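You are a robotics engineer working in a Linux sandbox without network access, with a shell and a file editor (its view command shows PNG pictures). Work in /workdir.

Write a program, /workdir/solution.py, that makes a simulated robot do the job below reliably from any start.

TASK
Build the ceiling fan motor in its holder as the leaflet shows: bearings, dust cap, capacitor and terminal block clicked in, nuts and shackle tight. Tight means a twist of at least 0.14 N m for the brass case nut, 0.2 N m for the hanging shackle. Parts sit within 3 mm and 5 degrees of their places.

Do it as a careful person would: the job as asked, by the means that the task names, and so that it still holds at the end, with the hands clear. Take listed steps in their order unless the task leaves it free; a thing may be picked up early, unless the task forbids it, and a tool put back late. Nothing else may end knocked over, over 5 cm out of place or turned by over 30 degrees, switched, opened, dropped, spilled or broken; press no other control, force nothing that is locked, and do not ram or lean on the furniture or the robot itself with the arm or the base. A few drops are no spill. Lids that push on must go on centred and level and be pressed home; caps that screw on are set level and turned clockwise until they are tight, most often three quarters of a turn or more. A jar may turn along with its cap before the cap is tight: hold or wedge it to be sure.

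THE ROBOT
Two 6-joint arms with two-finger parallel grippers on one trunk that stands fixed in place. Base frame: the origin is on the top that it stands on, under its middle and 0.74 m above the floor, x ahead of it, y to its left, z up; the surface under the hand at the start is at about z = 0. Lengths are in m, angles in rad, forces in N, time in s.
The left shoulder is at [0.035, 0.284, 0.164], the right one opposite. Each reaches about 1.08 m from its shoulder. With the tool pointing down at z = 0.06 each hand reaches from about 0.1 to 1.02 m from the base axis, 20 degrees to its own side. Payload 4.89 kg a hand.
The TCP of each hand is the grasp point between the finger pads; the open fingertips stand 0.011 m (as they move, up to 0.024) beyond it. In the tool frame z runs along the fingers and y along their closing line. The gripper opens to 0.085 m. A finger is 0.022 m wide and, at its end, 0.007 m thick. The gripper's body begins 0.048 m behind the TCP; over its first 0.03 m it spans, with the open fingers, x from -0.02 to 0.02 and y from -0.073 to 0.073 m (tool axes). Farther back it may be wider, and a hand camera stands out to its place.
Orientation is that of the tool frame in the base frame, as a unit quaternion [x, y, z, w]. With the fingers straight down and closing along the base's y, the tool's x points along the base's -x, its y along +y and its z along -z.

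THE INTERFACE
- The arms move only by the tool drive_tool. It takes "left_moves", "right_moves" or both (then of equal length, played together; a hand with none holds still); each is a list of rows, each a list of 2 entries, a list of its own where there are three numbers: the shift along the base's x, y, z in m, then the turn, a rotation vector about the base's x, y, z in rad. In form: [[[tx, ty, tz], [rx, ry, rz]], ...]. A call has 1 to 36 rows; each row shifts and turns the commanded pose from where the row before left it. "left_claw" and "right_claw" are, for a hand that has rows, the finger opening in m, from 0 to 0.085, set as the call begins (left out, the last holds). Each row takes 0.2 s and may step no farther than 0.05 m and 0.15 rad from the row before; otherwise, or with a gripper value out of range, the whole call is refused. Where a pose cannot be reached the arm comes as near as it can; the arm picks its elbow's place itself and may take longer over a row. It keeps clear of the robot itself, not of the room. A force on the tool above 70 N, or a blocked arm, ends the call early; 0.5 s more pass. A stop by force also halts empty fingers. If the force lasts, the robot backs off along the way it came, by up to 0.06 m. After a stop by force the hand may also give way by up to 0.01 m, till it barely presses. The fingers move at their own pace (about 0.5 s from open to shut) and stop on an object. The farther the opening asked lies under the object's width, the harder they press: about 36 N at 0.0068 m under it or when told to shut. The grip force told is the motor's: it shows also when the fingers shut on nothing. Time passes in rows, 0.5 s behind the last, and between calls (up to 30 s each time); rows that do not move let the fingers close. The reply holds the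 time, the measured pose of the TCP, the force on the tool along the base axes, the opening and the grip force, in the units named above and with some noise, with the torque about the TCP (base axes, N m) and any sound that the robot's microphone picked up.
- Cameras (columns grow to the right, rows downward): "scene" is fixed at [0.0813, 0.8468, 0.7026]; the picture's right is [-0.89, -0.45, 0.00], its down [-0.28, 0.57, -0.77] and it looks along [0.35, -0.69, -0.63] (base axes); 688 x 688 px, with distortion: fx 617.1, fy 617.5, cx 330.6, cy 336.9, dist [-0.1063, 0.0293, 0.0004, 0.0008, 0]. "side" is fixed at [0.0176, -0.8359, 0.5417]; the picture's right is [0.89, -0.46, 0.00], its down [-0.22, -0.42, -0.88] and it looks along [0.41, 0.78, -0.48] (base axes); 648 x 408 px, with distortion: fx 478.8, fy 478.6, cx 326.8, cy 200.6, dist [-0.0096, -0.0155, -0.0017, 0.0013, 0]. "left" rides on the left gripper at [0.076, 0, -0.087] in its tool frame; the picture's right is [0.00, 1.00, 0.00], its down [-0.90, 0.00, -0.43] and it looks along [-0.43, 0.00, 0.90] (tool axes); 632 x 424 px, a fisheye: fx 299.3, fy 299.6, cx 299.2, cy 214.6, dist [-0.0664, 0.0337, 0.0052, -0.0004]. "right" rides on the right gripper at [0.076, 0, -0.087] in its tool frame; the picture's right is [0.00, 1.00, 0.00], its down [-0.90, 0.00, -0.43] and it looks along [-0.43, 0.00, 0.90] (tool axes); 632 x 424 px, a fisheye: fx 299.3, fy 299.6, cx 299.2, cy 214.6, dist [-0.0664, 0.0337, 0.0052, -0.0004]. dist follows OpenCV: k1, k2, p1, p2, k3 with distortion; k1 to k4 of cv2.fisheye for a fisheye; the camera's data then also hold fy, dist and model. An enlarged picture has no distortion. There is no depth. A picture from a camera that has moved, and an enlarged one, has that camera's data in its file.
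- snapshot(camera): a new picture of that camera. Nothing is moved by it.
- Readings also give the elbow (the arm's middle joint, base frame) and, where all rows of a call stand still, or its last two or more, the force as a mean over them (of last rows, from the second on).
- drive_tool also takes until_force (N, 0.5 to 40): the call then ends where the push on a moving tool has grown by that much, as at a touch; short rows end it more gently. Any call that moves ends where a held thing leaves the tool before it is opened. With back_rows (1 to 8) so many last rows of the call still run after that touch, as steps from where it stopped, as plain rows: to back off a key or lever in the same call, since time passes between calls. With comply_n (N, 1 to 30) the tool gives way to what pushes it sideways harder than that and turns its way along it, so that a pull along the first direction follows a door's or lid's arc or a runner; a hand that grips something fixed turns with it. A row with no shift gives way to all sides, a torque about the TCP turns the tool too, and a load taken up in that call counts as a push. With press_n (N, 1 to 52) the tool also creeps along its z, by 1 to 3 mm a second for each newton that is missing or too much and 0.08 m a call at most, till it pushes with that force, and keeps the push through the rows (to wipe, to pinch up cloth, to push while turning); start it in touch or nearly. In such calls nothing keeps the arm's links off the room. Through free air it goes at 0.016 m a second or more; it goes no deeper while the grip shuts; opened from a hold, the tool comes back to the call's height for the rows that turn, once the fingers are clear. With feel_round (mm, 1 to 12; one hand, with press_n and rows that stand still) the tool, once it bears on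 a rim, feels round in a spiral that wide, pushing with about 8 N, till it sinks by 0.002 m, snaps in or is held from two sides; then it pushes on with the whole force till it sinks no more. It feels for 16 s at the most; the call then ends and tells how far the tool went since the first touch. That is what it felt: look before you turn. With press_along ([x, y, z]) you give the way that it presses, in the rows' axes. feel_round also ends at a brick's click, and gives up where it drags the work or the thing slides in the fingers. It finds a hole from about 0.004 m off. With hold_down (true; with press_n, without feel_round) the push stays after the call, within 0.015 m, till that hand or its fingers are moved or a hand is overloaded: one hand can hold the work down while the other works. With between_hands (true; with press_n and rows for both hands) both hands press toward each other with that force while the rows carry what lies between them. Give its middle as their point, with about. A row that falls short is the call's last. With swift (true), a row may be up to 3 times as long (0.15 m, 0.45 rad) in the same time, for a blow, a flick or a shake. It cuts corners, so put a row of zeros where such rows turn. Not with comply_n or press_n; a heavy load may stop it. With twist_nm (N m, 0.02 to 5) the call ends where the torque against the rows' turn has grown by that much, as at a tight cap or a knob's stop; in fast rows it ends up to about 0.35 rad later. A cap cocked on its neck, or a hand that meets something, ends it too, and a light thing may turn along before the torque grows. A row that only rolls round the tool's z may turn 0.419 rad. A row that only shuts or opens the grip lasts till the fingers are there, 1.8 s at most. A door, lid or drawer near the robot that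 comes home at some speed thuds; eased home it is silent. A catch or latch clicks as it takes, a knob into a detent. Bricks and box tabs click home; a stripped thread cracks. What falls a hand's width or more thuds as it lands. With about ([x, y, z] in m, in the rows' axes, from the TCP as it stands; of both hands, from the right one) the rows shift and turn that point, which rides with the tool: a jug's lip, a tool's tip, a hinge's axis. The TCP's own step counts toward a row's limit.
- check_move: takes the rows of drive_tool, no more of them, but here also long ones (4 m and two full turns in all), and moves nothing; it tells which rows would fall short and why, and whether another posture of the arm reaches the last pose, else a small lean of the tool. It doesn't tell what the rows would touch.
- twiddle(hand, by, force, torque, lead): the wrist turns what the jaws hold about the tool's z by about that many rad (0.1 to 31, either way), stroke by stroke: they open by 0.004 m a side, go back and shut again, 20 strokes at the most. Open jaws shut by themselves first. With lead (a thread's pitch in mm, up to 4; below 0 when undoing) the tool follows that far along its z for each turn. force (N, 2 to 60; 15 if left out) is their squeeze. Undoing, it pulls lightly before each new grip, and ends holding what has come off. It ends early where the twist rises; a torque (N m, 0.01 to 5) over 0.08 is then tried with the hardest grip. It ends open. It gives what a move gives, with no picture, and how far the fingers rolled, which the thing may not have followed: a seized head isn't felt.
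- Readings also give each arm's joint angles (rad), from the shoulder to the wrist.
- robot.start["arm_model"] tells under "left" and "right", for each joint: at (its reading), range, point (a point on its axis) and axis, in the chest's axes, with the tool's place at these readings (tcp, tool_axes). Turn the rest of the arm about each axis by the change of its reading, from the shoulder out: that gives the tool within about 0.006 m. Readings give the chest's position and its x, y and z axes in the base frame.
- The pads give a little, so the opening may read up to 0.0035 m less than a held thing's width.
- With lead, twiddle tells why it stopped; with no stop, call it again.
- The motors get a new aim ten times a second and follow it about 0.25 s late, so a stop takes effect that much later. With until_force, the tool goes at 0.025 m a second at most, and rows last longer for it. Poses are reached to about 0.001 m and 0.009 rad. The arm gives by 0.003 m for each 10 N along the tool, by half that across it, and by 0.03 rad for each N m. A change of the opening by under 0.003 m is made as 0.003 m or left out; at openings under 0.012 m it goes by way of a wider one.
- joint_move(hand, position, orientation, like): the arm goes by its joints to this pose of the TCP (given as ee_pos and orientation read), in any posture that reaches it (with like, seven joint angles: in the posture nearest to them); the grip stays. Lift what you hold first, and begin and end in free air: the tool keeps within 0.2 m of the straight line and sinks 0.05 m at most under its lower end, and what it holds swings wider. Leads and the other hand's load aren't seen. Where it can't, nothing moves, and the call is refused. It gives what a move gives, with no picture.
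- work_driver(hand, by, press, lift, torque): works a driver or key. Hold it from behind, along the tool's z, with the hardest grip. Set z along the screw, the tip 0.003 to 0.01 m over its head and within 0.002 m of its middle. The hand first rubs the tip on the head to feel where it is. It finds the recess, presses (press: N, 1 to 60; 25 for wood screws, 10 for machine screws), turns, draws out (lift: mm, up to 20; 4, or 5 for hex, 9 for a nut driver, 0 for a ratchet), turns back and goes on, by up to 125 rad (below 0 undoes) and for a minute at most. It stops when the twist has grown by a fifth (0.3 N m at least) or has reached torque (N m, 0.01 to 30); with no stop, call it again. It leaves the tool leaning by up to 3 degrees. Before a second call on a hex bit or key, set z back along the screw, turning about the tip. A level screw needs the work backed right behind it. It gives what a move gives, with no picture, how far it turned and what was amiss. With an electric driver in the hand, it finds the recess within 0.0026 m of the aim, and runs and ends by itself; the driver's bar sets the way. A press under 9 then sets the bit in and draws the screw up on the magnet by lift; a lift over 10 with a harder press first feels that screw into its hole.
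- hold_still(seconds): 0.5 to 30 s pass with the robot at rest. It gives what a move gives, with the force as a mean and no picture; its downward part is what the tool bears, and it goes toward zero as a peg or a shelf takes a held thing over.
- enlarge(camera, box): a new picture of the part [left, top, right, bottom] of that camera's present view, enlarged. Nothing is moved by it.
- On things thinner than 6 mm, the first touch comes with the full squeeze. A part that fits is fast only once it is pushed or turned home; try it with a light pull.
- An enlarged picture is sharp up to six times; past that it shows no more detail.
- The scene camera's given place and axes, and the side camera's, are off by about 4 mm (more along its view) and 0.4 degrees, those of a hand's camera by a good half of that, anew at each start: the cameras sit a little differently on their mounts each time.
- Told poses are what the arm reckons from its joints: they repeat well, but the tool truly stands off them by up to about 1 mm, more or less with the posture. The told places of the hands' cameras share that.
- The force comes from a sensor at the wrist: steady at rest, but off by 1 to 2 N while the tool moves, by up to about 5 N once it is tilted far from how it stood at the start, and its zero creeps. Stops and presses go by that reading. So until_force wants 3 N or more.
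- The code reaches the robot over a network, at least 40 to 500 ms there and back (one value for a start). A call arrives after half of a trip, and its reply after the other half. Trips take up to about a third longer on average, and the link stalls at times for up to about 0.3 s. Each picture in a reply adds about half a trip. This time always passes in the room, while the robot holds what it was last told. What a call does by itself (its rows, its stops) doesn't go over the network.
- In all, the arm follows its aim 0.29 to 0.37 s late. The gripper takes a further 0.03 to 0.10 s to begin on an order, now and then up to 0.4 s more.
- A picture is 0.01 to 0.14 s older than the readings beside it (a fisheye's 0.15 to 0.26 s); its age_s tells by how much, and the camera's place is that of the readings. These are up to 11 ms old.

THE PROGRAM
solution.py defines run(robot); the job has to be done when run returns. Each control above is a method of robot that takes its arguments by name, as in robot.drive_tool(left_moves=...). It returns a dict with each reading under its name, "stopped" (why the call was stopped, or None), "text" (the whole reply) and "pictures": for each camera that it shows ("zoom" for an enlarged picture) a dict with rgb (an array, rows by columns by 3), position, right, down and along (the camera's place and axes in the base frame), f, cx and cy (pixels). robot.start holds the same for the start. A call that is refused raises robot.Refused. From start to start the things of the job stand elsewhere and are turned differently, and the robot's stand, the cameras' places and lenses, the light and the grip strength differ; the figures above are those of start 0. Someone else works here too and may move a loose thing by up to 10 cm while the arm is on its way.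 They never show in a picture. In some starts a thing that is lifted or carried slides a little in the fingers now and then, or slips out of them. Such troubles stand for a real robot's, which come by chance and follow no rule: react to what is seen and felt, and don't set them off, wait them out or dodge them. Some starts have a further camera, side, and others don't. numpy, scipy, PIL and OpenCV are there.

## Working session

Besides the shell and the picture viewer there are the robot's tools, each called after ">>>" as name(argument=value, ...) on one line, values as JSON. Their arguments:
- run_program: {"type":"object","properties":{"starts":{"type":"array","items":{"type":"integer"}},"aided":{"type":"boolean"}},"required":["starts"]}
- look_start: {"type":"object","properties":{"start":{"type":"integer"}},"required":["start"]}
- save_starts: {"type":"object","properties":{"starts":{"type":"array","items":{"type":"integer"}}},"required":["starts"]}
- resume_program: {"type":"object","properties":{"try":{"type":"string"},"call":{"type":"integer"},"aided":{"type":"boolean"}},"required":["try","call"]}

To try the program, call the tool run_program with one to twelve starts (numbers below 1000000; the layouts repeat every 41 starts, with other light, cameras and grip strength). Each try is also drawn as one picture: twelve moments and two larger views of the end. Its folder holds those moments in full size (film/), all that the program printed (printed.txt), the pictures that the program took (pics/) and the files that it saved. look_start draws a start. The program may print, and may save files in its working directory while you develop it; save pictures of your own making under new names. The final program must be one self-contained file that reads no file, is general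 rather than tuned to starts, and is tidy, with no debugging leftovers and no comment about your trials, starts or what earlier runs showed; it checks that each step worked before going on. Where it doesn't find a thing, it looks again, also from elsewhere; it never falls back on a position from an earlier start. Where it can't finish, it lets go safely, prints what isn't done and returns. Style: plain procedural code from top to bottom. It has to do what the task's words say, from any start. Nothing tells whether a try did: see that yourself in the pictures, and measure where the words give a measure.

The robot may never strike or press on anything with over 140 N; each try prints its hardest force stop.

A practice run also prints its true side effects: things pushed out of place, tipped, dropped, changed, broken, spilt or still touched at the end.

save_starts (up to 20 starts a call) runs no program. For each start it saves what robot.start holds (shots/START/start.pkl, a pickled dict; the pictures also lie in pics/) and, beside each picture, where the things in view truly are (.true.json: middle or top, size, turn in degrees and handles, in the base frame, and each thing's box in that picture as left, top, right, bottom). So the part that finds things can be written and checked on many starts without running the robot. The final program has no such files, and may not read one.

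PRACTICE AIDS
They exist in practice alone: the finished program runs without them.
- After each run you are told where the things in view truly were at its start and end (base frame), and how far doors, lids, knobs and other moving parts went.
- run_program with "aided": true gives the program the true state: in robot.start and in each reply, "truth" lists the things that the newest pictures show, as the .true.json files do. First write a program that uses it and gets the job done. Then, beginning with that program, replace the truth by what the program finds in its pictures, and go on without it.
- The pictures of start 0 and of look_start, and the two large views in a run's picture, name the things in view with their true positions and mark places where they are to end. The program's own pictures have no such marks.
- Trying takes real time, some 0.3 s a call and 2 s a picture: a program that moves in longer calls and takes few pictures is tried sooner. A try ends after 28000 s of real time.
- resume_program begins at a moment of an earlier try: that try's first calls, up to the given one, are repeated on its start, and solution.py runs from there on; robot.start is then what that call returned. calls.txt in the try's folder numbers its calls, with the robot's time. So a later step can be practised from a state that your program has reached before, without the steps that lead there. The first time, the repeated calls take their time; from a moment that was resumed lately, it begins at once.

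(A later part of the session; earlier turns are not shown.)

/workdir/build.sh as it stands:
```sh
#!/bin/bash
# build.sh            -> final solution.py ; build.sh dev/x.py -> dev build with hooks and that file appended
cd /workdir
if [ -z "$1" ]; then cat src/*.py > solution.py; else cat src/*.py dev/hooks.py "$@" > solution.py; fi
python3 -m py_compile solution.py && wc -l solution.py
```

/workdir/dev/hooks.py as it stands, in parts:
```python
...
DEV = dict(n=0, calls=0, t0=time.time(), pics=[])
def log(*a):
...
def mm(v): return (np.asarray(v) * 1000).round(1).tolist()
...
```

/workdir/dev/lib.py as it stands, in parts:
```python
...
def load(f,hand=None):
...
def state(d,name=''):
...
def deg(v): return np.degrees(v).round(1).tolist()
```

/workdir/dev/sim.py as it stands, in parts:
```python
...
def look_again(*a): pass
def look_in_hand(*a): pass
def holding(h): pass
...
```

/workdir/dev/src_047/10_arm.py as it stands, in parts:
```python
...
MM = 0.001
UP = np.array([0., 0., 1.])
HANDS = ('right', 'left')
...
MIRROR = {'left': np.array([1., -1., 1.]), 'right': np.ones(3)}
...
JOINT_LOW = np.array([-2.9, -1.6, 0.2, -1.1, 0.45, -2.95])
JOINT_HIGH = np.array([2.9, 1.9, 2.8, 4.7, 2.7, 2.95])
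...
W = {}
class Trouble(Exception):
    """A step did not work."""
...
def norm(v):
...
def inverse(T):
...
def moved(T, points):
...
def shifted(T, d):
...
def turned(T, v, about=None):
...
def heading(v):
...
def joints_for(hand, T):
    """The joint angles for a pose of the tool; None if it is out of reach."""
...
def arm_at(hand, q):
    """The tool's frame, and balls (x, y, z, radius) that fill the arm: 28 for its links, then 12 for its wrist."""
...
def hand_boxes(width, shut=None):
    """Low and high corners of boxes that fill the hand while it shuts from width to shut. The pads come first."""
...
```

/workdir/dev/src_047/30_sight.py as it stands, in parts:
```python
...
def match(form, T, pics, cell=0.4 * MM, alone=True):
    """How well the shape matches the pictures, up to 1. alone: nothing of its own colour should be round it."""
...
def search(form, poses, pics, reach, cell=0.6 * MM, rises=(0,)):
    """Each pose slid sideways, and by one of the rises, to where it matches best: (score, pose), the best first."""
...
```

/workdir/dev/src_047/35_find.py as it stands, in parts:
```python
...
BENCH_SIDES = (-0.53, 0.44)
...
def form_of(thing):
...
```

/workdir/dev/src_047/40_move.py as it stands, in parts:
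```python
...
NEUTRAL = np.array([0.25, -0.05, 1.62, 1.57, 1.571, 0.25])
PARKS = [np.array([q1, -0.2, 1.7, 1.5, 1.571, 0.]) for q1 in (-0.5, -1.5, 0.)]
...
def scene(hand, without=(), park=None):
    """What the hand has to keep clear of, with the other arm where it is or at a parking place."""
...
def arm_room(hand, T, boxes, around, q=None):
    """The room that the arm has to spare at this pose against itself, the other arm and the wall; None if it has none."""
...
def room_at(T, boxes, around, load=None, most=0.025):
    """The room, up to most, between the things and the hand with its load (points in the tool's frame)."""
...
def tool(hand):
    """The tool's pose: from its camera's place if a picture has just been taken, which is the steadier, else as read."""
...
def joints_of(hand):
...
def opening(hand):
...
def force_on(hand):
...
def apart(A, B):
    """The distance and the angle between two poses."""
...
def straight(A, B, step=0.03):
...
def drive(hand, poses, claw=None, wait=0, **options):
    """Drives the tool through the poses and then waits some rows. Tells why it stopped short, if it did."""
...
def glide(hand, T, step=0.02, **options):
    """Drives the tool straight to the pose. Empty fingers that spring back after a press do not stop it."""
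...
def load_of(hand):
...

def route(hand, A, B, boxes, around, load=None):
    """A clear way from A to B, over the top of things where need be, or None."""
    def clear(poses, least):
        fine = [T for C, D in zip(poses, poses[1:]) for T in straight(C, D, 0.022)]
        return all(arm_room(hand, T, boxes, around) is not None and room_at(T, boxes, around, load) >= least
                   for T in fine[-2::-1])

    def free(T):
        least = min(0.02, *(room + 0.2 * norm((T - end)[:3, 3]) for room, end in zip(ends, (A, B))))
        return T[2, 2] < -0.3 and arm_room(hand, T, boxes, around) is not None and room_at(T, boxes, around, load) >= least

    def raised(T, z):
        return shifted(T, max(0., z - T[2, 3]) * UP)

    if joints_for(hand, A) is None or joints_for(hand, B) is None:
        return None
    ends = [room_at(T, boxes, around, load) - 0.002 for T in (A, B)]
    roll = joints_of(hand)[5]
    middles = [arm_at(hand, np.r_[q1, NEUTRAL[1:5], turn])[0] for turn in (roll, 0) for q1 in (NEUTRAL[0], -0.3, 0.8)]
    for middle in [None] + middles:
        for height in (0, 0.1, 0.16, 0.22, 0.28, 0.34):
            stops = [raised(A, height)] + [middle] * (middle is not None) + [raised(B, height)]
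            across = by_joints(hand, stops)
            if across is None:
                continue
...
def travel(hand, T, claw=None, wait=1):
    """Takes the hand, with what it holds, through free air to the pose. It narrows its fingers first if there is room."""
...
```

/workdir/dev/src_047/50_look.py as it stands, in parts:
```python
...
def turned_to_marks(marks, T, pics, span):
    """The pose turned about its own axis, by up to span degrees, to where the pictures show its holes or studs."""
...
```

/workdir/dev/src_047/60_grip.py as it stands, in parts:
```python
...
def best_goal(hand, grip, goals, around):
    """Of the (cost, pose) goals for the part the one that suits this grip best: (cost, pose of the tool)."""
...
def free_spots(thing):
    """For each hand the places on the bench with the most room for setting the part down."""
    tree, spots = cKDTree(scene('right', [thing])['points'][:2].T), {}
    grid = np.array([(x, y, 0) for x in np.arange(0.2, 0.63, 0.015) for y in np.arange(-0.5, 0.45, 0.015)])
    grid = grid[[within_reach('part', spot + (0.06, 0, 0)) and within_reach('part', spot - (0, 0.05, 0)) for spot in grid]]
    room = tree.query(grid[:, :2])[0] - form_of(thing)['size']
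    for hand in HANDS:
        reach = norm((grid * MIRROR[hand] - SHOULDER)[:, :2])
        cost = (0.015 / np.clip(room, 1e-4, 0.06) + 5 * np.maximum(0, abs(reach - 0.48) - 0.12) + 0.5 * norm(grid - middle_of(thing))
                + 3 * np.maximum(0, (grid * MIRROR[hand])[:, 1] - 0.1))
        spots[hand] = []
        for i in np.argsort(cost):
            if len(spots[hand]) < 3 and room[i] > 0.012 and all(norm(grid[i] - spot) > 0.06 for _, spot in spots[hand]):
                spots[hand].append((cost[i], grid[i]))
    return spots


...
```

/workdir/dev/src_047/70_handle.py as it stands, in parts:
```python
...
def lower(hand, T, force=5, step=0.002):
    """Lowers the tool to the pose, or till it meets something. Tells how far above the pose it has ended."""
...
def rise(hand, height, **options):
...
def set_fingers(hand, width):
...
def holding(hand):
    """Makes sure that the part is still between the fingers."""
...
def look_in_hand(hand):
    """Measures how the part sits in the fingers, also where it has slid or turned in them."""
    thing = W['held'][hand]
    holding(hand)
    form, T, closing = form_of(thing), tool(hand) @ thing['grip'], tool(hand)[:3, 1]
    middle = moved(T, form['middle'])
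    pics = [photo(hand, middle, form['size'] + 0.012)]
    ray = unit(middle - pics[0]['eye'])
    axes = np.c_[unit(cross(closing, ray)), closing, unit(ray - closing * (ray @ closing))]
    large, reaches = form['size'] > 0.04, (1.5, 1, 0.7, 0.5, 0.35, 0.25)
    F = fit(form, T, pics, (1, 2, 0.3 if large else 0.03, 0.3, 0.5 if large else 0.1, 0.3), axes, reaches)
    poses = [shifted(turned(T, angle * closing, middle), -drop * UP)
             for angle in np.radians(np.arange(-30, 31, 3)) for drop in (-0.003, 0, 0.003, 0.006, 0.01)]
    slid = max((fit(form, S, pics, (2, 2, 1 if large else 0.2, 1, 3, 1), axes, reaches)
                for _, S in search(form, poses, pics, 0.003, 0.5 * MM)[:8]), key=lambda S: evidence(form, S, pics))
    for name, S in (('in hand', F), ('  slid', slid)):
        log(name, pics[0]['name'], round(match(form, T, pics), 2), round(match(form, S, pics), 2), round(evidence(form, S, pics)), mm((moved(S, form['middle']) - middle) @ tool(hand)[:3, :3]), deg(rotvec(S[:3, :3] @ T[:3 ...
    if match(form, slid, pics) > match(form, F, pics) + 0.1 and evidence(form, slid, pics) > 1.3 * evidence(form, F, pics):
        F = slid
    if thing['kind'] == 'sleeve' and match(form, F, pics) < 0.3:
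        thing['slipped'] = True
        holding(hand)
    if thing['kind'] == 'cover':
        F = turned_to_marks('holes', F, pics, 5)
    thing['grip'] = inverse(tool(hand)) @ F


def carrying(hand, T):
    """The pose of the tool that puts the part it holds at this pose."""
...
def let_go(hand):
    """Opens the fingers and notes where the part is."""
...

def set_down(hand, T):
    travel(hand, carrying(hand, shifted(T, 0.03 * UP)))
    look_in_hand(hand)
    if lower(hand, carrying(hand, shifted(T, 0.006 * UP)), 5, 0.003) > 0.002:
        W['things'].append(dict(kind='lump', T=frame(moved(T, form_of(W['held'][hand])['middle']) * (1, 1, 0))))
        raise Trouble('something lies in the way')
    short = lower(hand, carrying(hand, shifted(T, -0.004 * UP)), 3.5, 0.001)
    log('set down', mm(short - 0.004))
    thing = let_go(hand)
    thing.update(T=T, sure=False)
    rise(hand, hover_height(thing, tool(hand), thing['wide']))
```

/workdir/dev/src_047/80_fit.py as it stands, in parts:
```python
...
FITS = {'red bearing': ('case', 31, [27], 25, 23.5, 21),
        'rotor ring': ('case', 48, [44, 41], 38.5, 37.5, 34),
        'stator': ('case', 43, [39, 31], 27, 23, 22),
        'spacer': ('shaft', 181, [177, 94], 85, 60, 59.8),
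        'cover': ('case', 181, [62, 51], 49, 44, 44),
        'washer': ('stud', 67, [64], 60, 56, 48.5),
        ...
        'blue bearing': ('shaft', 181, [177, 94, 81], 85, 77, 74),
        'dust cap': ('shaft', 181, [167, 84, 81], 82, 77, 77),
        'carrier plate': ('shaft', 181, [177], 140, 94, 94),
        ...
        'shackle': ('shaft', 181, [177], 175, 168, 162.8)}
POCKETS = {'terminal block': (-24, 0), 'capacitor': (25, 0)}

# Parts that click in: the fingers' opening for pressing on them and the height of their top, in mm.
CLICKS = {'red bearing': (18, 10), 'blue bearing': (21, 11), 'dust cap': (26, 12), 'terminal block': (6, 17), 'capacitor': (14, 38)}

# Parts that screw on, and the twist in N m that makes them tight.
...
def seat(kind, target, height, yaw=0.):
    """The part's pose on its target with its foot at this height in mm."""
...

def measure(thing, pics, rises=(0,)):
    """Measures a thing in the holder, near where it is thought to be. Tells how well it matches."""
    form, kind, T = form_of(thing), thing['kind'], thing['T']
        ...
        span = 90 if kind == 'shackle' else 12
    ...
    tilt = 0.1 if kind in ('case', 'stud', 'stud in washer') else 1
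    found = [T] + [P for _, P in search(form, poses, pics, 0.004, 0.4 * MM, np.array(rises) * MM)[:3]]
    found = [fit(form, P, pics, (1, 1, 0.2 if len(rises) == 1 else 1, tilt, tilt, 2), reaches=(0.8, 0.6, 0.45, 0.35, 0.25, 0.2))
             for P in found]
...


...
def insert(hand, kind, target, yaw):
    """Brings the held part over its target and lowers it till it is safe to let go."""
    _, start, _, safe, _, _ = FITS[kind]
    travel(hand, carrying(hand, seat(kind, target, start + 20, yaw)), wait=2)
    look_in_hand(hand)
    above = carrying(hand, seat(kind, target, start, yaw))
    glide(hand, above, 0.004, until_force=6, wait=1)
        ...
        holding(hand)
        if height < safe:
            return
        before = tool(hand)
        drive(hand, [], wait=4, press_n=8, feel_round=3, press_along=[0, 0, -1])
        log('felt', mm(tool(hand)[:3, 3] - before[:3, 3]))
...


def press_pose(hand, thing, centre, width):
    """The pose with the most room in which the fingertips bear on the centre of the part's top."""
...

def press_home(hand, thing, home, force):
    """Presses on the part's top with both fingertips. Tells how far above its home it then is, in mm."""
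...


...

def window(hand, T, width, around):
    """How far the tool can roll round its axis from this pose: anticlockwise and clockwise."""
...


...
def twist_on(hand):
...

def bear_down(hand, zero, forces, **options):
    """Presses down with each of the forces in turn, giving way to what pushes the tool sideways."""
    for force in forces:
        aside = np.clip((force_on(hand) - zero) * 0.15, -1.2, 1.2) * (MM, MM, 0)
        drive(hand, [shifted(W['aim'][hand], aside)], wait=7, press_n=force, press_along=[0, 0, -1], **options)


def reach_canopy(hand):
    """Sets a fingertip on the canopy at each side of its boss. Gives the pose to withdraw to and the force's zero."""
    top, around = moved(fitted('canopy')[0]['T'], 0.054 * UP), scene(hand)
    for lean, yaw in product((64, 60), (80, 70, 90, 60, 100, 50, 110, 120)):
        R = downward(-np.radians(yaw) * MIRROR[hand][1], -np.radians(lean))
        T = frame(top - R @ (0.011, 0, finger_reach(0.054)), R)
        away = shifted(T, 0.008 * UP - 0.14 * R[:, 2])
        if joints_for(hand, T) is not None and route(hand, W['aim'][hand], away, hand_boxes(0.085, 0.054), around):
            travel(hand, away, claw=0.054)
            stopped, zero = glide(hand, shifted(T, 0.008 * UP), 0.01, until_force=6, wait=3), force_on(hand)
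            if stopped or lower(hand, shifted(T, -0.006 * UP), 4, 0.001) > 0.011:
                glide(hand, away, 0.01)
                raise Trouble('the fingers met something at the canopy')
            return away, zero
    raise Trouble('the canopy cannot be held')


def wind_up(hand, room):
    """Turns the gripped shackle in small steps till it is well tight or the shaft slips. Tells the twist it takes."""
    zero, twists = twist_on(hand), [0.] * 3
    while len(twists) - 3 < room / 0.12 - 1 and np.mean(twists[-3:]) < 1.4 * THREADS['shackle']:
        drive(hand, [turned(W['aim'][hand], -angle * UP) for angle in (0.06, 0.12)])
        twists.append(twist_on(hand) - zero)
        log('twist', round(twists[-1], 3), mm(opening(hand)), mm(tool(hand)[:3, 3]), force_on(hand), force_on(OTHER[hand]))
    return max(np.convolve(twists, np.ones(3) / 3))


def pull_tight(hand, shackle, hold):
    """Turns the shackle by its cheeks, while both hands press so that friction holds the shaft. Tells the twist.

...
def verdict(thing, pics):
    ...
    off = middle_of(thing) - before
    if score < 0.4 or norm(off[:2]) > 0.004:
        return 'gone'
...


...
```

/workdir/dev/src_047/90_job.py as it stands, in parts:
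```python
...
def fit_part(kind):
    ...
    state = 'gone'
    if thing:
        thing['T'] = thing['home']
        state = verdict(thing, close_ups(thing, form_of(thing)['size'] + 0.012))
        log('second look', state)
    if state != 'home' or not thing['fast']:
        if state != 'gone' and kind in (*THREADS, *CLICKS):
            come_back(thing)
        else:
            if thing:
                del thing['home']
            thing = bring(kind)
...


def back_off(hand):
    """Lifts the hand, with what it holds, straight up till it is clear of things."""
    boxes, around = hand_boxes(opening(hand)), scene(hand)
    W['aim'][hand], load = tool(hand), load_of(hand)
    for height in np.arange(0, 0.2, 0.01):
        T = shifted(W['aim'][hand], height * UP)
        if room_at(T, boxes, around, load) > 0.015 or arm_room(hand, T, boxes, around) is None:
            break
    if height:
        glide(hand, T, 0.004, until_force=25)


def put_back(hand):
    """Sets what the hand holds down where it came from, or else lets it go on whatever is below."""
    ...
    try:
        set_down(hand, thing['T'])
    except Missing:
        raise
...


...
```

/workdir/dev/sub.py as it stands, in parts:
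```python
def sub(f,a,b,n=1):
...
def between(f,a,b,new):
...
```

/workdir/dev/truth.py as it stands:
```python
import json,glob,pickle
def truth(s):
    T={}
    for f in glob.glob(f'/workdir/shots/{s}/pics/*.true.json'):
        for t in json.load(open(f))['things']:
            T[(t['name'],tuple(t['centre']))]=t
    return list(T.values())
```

```bash
cd /workdir && cat dev/sub.py && cat > /tmp/ed1.py <<'E'
exec(open('/workdir/dev/sub.py').read())
sub('src/40_move.py','''def route(hand, A, B, boxes, around, load=None):
    """A clear way from A to B, over the top of things where need be, or None."""
''','''def eased(hand, A, boxes, around, load):
    """A pose near the present one, A, where the arm has room again; None if there is none."""
    q, least = joints_of(hand), min(0.01, room_at(A, boxes, around, load) - 0.001)
    poses = (arm_at(hand, q + share * (goal - q))[0] for share in (0.02, 0.05, 0.1, 0.15, 0.2) for goal in (NEUTRAL, *PARKS))
    return next((T for T in poses if arm_room(hand, T, boxes, around) and room_at(T, boxes, around, load) >= least), None)


def route(hand, A, B, boxes, around, load=None):
    """A clear way from the present pose A to B, over the top of things where need be, or None."""
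''')
sub('src/40_move.py','''    if joints_for(hand, A) is None or joints_for(hand, B) is None:
        return None
''','''    if joints_for(hand, B) is None:
        return None
    if arm_room(hand, A, boxes, around) is None:
        start = eased(hand, A, boxes, around, load)
        rest = start is not None and route(hand, start, B, boxes, around, load)
        return straight(A, start, 0.01) + rest if rest else None
''')
sub('src/40_move.py','''        least = min(0.02, *(room + 0.2 * norm((T - end)[:3, 3]) for room, end in zip(ends, (A, B))))
        return T[2, 2] < -0.3 and arm_room(hand, T, boxes, around) is not None and room_at(T, boxes, around, load) >= least
''','''        ways = np.array([norm((T - end)[:3, 3]) for end in (A, B)])
        return (T[2, 2] < -0.3 and (arm_room(hand, T, boxes, around) or 0) > min(0.006, *(0.04 * ways))
                and room_at(T, boxes, around, load) >= min(0.02, *(ends + 0.2 * ways)))
''')
sub('src/70_handle.py','''    """Measures how the part sits in the fingers, also where it has slid or turned in them."""''','''    """Measures how the part sits in the fingers. Tells whether it has slid or turned in them."""''')
sub('src/70_handle.py','''    thing['grip'] = inverse(tool(hand)) @ F
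''','''    thing['grip'] = inverse(tool(hand)) @ F
    return F is slid or match(form, F, pics) < 0.25
''')
sub('src/70_handle.py','''    if thing['kind'] == 'cover':
        F = turned_to_marks('holes', F, pics, 5)
    thing['grip'] = inverse(tool(hand)) @ F
    return F is slid or match(form, F, pics) < 0.25
''','''    thing['grip'] = inverse(tool(hand)) @ (turned_to_marks('holes', F, pics, 5) if thing['kind'] == 'cover' else F)
    return F is slid or match(form, F, pics) < 0.25
''')
sub('src/70_handle.py','''def set_down(hand, T):
    travel(hand, carrying(hand, shifted(T, 0.03 * UP)))
    look_in_hand(hand)
''','''def within_room(hand, goals):
    """Of the (cost, pose) goals for the held part the best that the hand has room for; None if there is none."""
    thing = W['held'][hand]
    T = best_goal(hand, dict(G=inverse(thing['grip']), width=thing['width']), goals, scene(hand))[1]
    return None if T is None else T @ thing['grip']


def landing(hand, T):
    """The pose T for setting the held part down or, if the hand has no room there, one turned from it or at a free place."""
    thing = W['held'][hand]
    middle, shifts = moved(T, form_of(thing)['middle']), [(0, np.zeros(3))]
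    if thing['kind'] not in ('washer', 'stator'):
        foot = np.r_[middle[:2], moved(T, form_of(thing)['cloud'])[:, 2].min()]
        shifts += [(2 + cost, spot - foot) for cost, spot in free_spots(thing)[hand]]
    best = within_room(hand, [(cost + 4 * abs(yaw), shifted(turned(T, yaw * UP, middle), shift))
                              for cost, shift in shifts for yaw in np.arange(-3, 3.1, 0.5)])
    return T if best is None else best


def set_down(hand, T):
    travel(hand, carrying(hand, shifted(T, 0.03 * UP)))
    if look_in_hand(hand):
        T = landing(hand, T)
        travel(hand, carrying(hand, shifted(T, 0.03 * UP)))
''')
sub('src/90_job.py','''        set_down(hand, thing['T'])
''','''        set_down(hand, landing(hand, thing['T']))
''')
sub('src/80_fit.py','''    _, start, _, safe, _, _ = FITS[kind]
    travel(hand, carrying(hand, seat(kind, target, start + 20, yaw)), wait=2)
    look_in_hand(hand)
''','''    _, start, _, safe, lowest, _ = FITS[kind]
    travel(hand, carrying(hand, seat(kind, target, start + 20, yaw)), wait=2)
    if look_in_hand(hand) and (kind == 'shackle' or within_room(hand, [(0, seat(kind, target, lowest + 2, yaw))]) is None):
        raise Trouble(f'the {kind} has slid in the fingers')
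''')
sub('src/80_fit.py','''        if height < safe:
            return
        before = tool(hand)
''','''        if height < safe or kind in LEVERING:
            break
        before = tool(hand)
''')
sub('src/80_fit.py','''POCKETS = {'terminal block': (-24, 0), 'capacitor': (25, 0)}
''','''POCKETS = {'terminal block': (-24, 0), 'capacitor': (25, 0)}

# Parts that must not be felt into place: rubbing on the shaft's end, they would lever the parts below out of their seats.
LEVERING = ('carrier plate', 'sleeve', 'canopy', 'shackle')
''')
sub('src/80_fit.py',"82, 77, 77),","82, 77, 75.5),")
sub('src/80_fit.py',"'capacitor': (14, 38)}","'capacitor': (17, 38)}")
sub('src/80_fit.py','''    found = [T] + [P for _, P in search(form, poses, pics, 0.004, 0.4 * MM, np.array(rises) * MM)[:3]]
''','''    found = [T] + [P for _, P in search(form, poses, pics, play_of(kind), 0.4 * MM, np.array(rises) * MM)[:3]]
''')
sub('src/80_fit.py','''def measure(thing, pics, rises=(0,)):''','''def play_of(kind):
    """How far sideways a thing in the holder may be found from its place. The carrier plate turns with the shaft."""
    return 0.008 if kind in POCKETS else 0.004


def measure(thing, pics, rises=(0,)):''')
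sub('src/80_fit.py',"norm(off[:2]) > 0.004:","norm(off[:2]) > play_of(thing['kind']):")
between('src/80_fit.py','def press_home(','def window(','''def bear_down(hand, zero, forces, **options):
    """Presses down with each of the forces in turn, giving way to what pushes the tool sideways."""
    for force in forces:
        aside = np.clip((force_on(hand) - zero) * 0.15, -1.2, 1.2) * (MM, MM, 0)
        drive(hand, [shifted(W['aim'][hand], aside)], wait=7, press_n=force, press_along=[0, 0, -1], **options)


def press_home(hand, thing, home, forces):
    """Presses on the part's top with both fingertips. Tells how far above its home it then is, in mm."""
    width, top = np.array(CLICKS[thing['kind']]) * MM
    T = press_pose(hand, thing, moved(home, top * UP), width)
    rise(hand, max(0.002, T[2, 3] + 0.014 - W['aim'][hand][2, 3]))
    glide(hand, shifted(T, 0.014 * UP), 0.008, until_force=6)
    set_fingers(hand, width)
    zero = force_on(hand)
    log('press touch', mm(lower(hand, shifted(T, -0.004 * UP), 4, 0.001) - 0.004))
    bear_down(hand, zero, forces)
    log('pressed', mm(tool(hand)[:3, 3] - T[:3, 3]))
    glide(hand, shifted(T, 0.004 * UP), 0.003, wait=1)
    height = lower(hand, shifted(T, -0.004 * UP), 4, 0.001) - 0.004
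    glide(hand, shifted(T, 0.012 * UP), 0.004)
    log('height after press', mm(height), W['heard'])
    return height / MM


def click_in(hand, thing, home):
    """Presses the part till it is heard to snap in, or sits as low as it does when it has."""
    for forces in ((18, 32, 32), (20, 34, 45)):
        height = press_home(hand, thing, home, forces)
        if W['heard'] and height < 2.5:
            return
    if height > 0.3:
        raise Trouble(f"the {thing['kind']} does not click in")


''')
s=open('src/80_fit.py').read()
i=s.rindex('def bear_down('); j=s.index('def reach_canopy(')
open('src/80_fit.py','w').write(s[:i]+s[j:])
sub('src/60_grip.py','''                + 3 * np.maximum(0, (grid * MIRROR[hand])[:, 1] - 0.1))''','''                + 3 * np.maximum(0, (grid * MIRROR[hand])[:, 1] - 0.1) + 6 * np.maximum(0, edge + 0.16 - grid[:, 1]))''')
sub('src/60_grip.py','''    room = tree.query(grid[:, :2])[0] - form_of(thing)['size']
''','''    room, edge = tree.query(grid[:, :2])[0] - form_of(thing)['size'], W['case']['T'][1, 3] + BENCH_SIDES[0]
''')
E
python3 /tmp/ed1.py && grep -n "def bear_down\|def click_in\|def window" src/80_fit.py
```

```text
def sub(f,a,b,n=1):
    f='/workdir/src/'+f if '/' not in f else f
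    s=open(f).read(); assert s.count(a)==n,(f,a,s.count(a)); open(f,'w').write(s.replace(a,b))
def between(f,a,b,new):
    f='/workdir/src/'+f if '/' not in f else f
    s=open(f).read(); i=s.index(a); j=s.index(b,i) if b else len(s); open(f,'w').write(s[:i]+new+s[j:])
177:def bear_down(hand, zero, forces, **options):
202:def click_in(hand, thing, home):
212:def window(hand, T, width, around):
```

```bash
cd /workdir && cat > /tmp/ed2.py <<'E'
exec(open('/workdir/dev/sub.py').read())
between('90_job.py','def back_off(','def put_back(','''def back_off(hand):
    """Lifts the hand, with what it holds, straight up till it is clear of things. Tells whether it was held back."""
    boxes, around, held = hand_boxes(opening(hand)), scene(hand), W['held'].get(hand)
    W['aim'][hand], load = tool(hand), load_of(hand)
    for height in np.arange(0, 0.2, 0.01):
        T = shifted(W['aim'][hand], height * UP)
        if room_at(T, boxes, around, load) > 0.015 or arm_room(hand, T, boxes, around) is None:
            break
    heavy = held and held['kind'] in ('rotor ring', 'stator')
    return bool(height and (rise(hand, 0.003) or glide(hand, T, 0.004, until_force=25 if heavy else 10)))


''')
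sub('90_job.py','''            if thing:
                holding(hand)
                thing.pop('home', None)
            back_off(hand)
            if thing:
                put_back(hand)
''','''            if thing:
                holding(hand)
            if back_off(hand) and thing:
                holding(hand)
                let_go(hand)
                back_off(hand)
            elif thing:
                thing.pop('home', None)
                put_back(hand)
''')
E
python3 /tmp/ed2.py && cat >> dev/hooks.py <<'E'
_roll = roll
def roll(hand, T, start, end, step, claw, **options):
    stopped = _roll(hand, T, start, end, step, claw, **options)
    if 'twist_nm' in options and DEV.get('truths') and DEV.get('nutlog'):
        DEV['rolled'] = DEV.get('rolled', 0) + (end - start)
        if options['twist_nm'] > 0.2 or stopped or twist_on(hand) > 0.05:
            DEV['calls'] += 1
            r = W['robot'].snapshot(camera=hand)
            nuts = [t for t in r.get('truth', []) if 'nut' in t['name'] and norm(np.array(t['centre'][:2]) - T[:2, 3]) < 0.01]
            if nuts: log('nutyaw', nuts[0]['yaw'], nuts[0]['centre'][2], round(twist_on(hand), 2), round(np.degrees(heading(tool(hand)[:3, 0])), 1), bool(stopped))
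    return stopped
DEV['nutlog'] = True
E
cat > dev/t43.py <<'E'
exec(open('/workdir/dev/lib.py').read())
def log(*a): print(*a)
for d in ('047_start6','047_start11'):
    s=state('/workdir/runs/'+d,'recovered'); W['shapes']=SH
    LO,HI=JOINT_LOW.copy(),JOINT_HIGH.copy(); JOINT_LOW[:],JOINT_HIGH[:]=LO-1,HI+1
    W['reading']={h+'_joint angles':np.insert(joints_for(h,W['aim'][h]),2,0) for h in HANDS}
    JOINT_LOW[:],JOINT_HIGH[:]=LO,HI
    A=W['aim']['right']; around=scene('right'); boxes=hand_boxes(0.085)
    print([len(route('right',A,arm_at('right',P)[0],boxes,around) or []) for P in PARKS])
bad=0;n=0
for f in sorted(glob.glob('/workdir/runs/047_start*/state_*_in.pkl')):
    s=pickle.load(open(f,'rb')); W.update(s['W']); W['shapes']=SH
    hand=next(iter(W['held'])); thing=W['held'][hand]; kind=thing['kind']
    W['reading']={h+'_joint angles':np.insert(joints_for(h,W['aim'][h]),2,0) for h in HANDS}
    T=shifted(thing['home'],(FITS[kind][4]+2-FITS[kind][5])*MM*UP); n+=1
    if within_room(hand,[(0,T)]) is None: bad+=1; print(f.split('runs/')[1],deg(apart(thing['grip'],inverse(thing['plan']['G']))[1]))
print(bad,n)
E
python3 dev/t43.py
```

```text
[32, 59, 30]
[0, 0, 0]
047_start4/state_0676_terminal_in.pkl 25.4
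1 208
```

```bash
cd /workdir && cat > dev/t44.py <<'E'
exec(open('/workdir/dev/lib.py').read())
s=state('/workdir/runs/047_start11','recovered'); W['shapes']=SH
W['reading']={h+'_joint angles':np.insert(joints_for(h,W['aim'][h]),2,0) for h in HANDS}
A=W['aim']['right']; around=scene('right'); boxes=hand_boxes(0.085); q=joints_of('right')
print(room_at(A,boxes,around))
for share in (0.02,0.05,0.1,0.15,0.2,0.3):
    print(share,[(arm_room('right',T,boxes,around),round(float(room_at(T,boxes,around)),3)) for g in (NEUTRAL,*PARKS) for T in [arm_at('right',q+share*(g-q))[0]]])
S=eased('right',A,boxes,around,None); print(S)
E
python3 dev/t44.py
```

```text
0.01395165
0.02 [(None, 0.012), (None, 0.011), (None, 0.0), (None, 0.014)]
0.05 [(None, 0.009), (None, 0.008), (None, 0.007), (None, 0.015)]
0.1 [(None, 0.001), (None, 0.025), (None, 0.025), (None, 0.014)]
0.15 [(None, -0.002), (None, 0.025), (None, 0.025), (None, 0.011)]
0.2 [(None, -0.002), (None, 0.025), (None, 0.025), (None, 0.01)]
0.3 [(np.float64(0.010263685987686242), 0.01), (np.float64(0.006759323007730975), 0.025), (np.float64(0.03015760946045499), 0.025), (np.float64(0.015364680137914486), 0.025)]
None
```

```bash
cd /workdir && cat > /tmp/ed3.py <<'E'
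exec(open('/workdir/dev/sub.py').read())
between('40_move.py','def eased(','def route(','''def ease_off(hand, A, boxes, around, load):
    """A short way from the present pose A to one where the arm has room again; empty if there is none."""
    q, least = joints_of(hand), min(0.01, room_at(A, boxes, around, load) - 0.001)
    for share, height, goal in product((0.02, 0.05, 0.1, 0.2, 0.3, 0.4), (0, 0.05), (NEUTRAL, *PARKS)):
        above, T = shifted(A, height * UP), shifted(arm_at(hand, q + share * (goal - q))[0], height * UP)
        poses = straight(A, above, 0.01) + straight(above, T, 0.01)
        if arm_room(hand, T, boxes, around) and all(room_at(P, boxes, around, load) >= least for P in poses):
            return poses
    return []


''')
sub('40_move.py','''        start = eased(hand, A, boxes, around, load)
        rest = start is not None and route(hand, start, B, boxes, around, load)
        return straight(A, start, 0.01) + rest if rest else None
''','''        first = ease_off(hand, A, boxes, around, load)
        rest = first and route(hand, first[-1], B, boxes, around, load)
        return first + rest if rest else None
''')
E
python3 /tmp/ed3.py; python3 dev/t43.py | head -2; sed -i 's/^def look_in_hand(\*a): pass/def look_in_hand(*a): return False/' dev/sim.py; (timeout 500 python3 dev/sim.py 0-3 > /tmp/sim_a.txt 2>&1 & timeout 500 python3 dev/sim.py 4-7 > /tmp/sim_b.txt 2>&1; wait); cat /tmp/sim_a.txt /tmp/sim_b.txt | cut -c1-260
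```

```text
[33, 60, 31]
[24, 35, 22]
0 [365.0, 29.3] 24s/4 rlrrlrrrrrrrrlrlrlr mv:red,nut,ter,sha 
1 [366.2, -24.1] 28s/4 rlrrlrrrlrrrrrrlrlr mv:red,spa,nut,sha 
2 [368.5, -19.2] 23s/4 rlrrlrrrllrrrlrlrrr mv:nut,sha 
3 [367.4, -19.9] 25s/5 rlrrlrrrrrrrlrlrlr mv:nut,sha !nut:the fingers have no room at the nut | !nut:the fingers have no room at the nut | GAVEUP nut
4 [313.8, -71.2] 26s/5 rlrrlrrrrrrrrlrlrlr mv:nut,cap,sha 
5 [364.8, -119.5] 24s/4 rlrrlrrrrrrrrlrlrrr mv:nut,sha 
6 [315.2, -119.0] 24s/4 llrrrrrrrlrrrlrrrrr mv:nut,cap,sha 
7 [363.2, -19.3] 26s/4 rllrlrrrrlrrrlrlrrr mv:spa,nut,sha 
```

```bash
cd /workdir && ./build.sh dev/go.py && rm -rf dev/src_048 && cp -r src dev/src_048
```

```text
2549 solution.py
```

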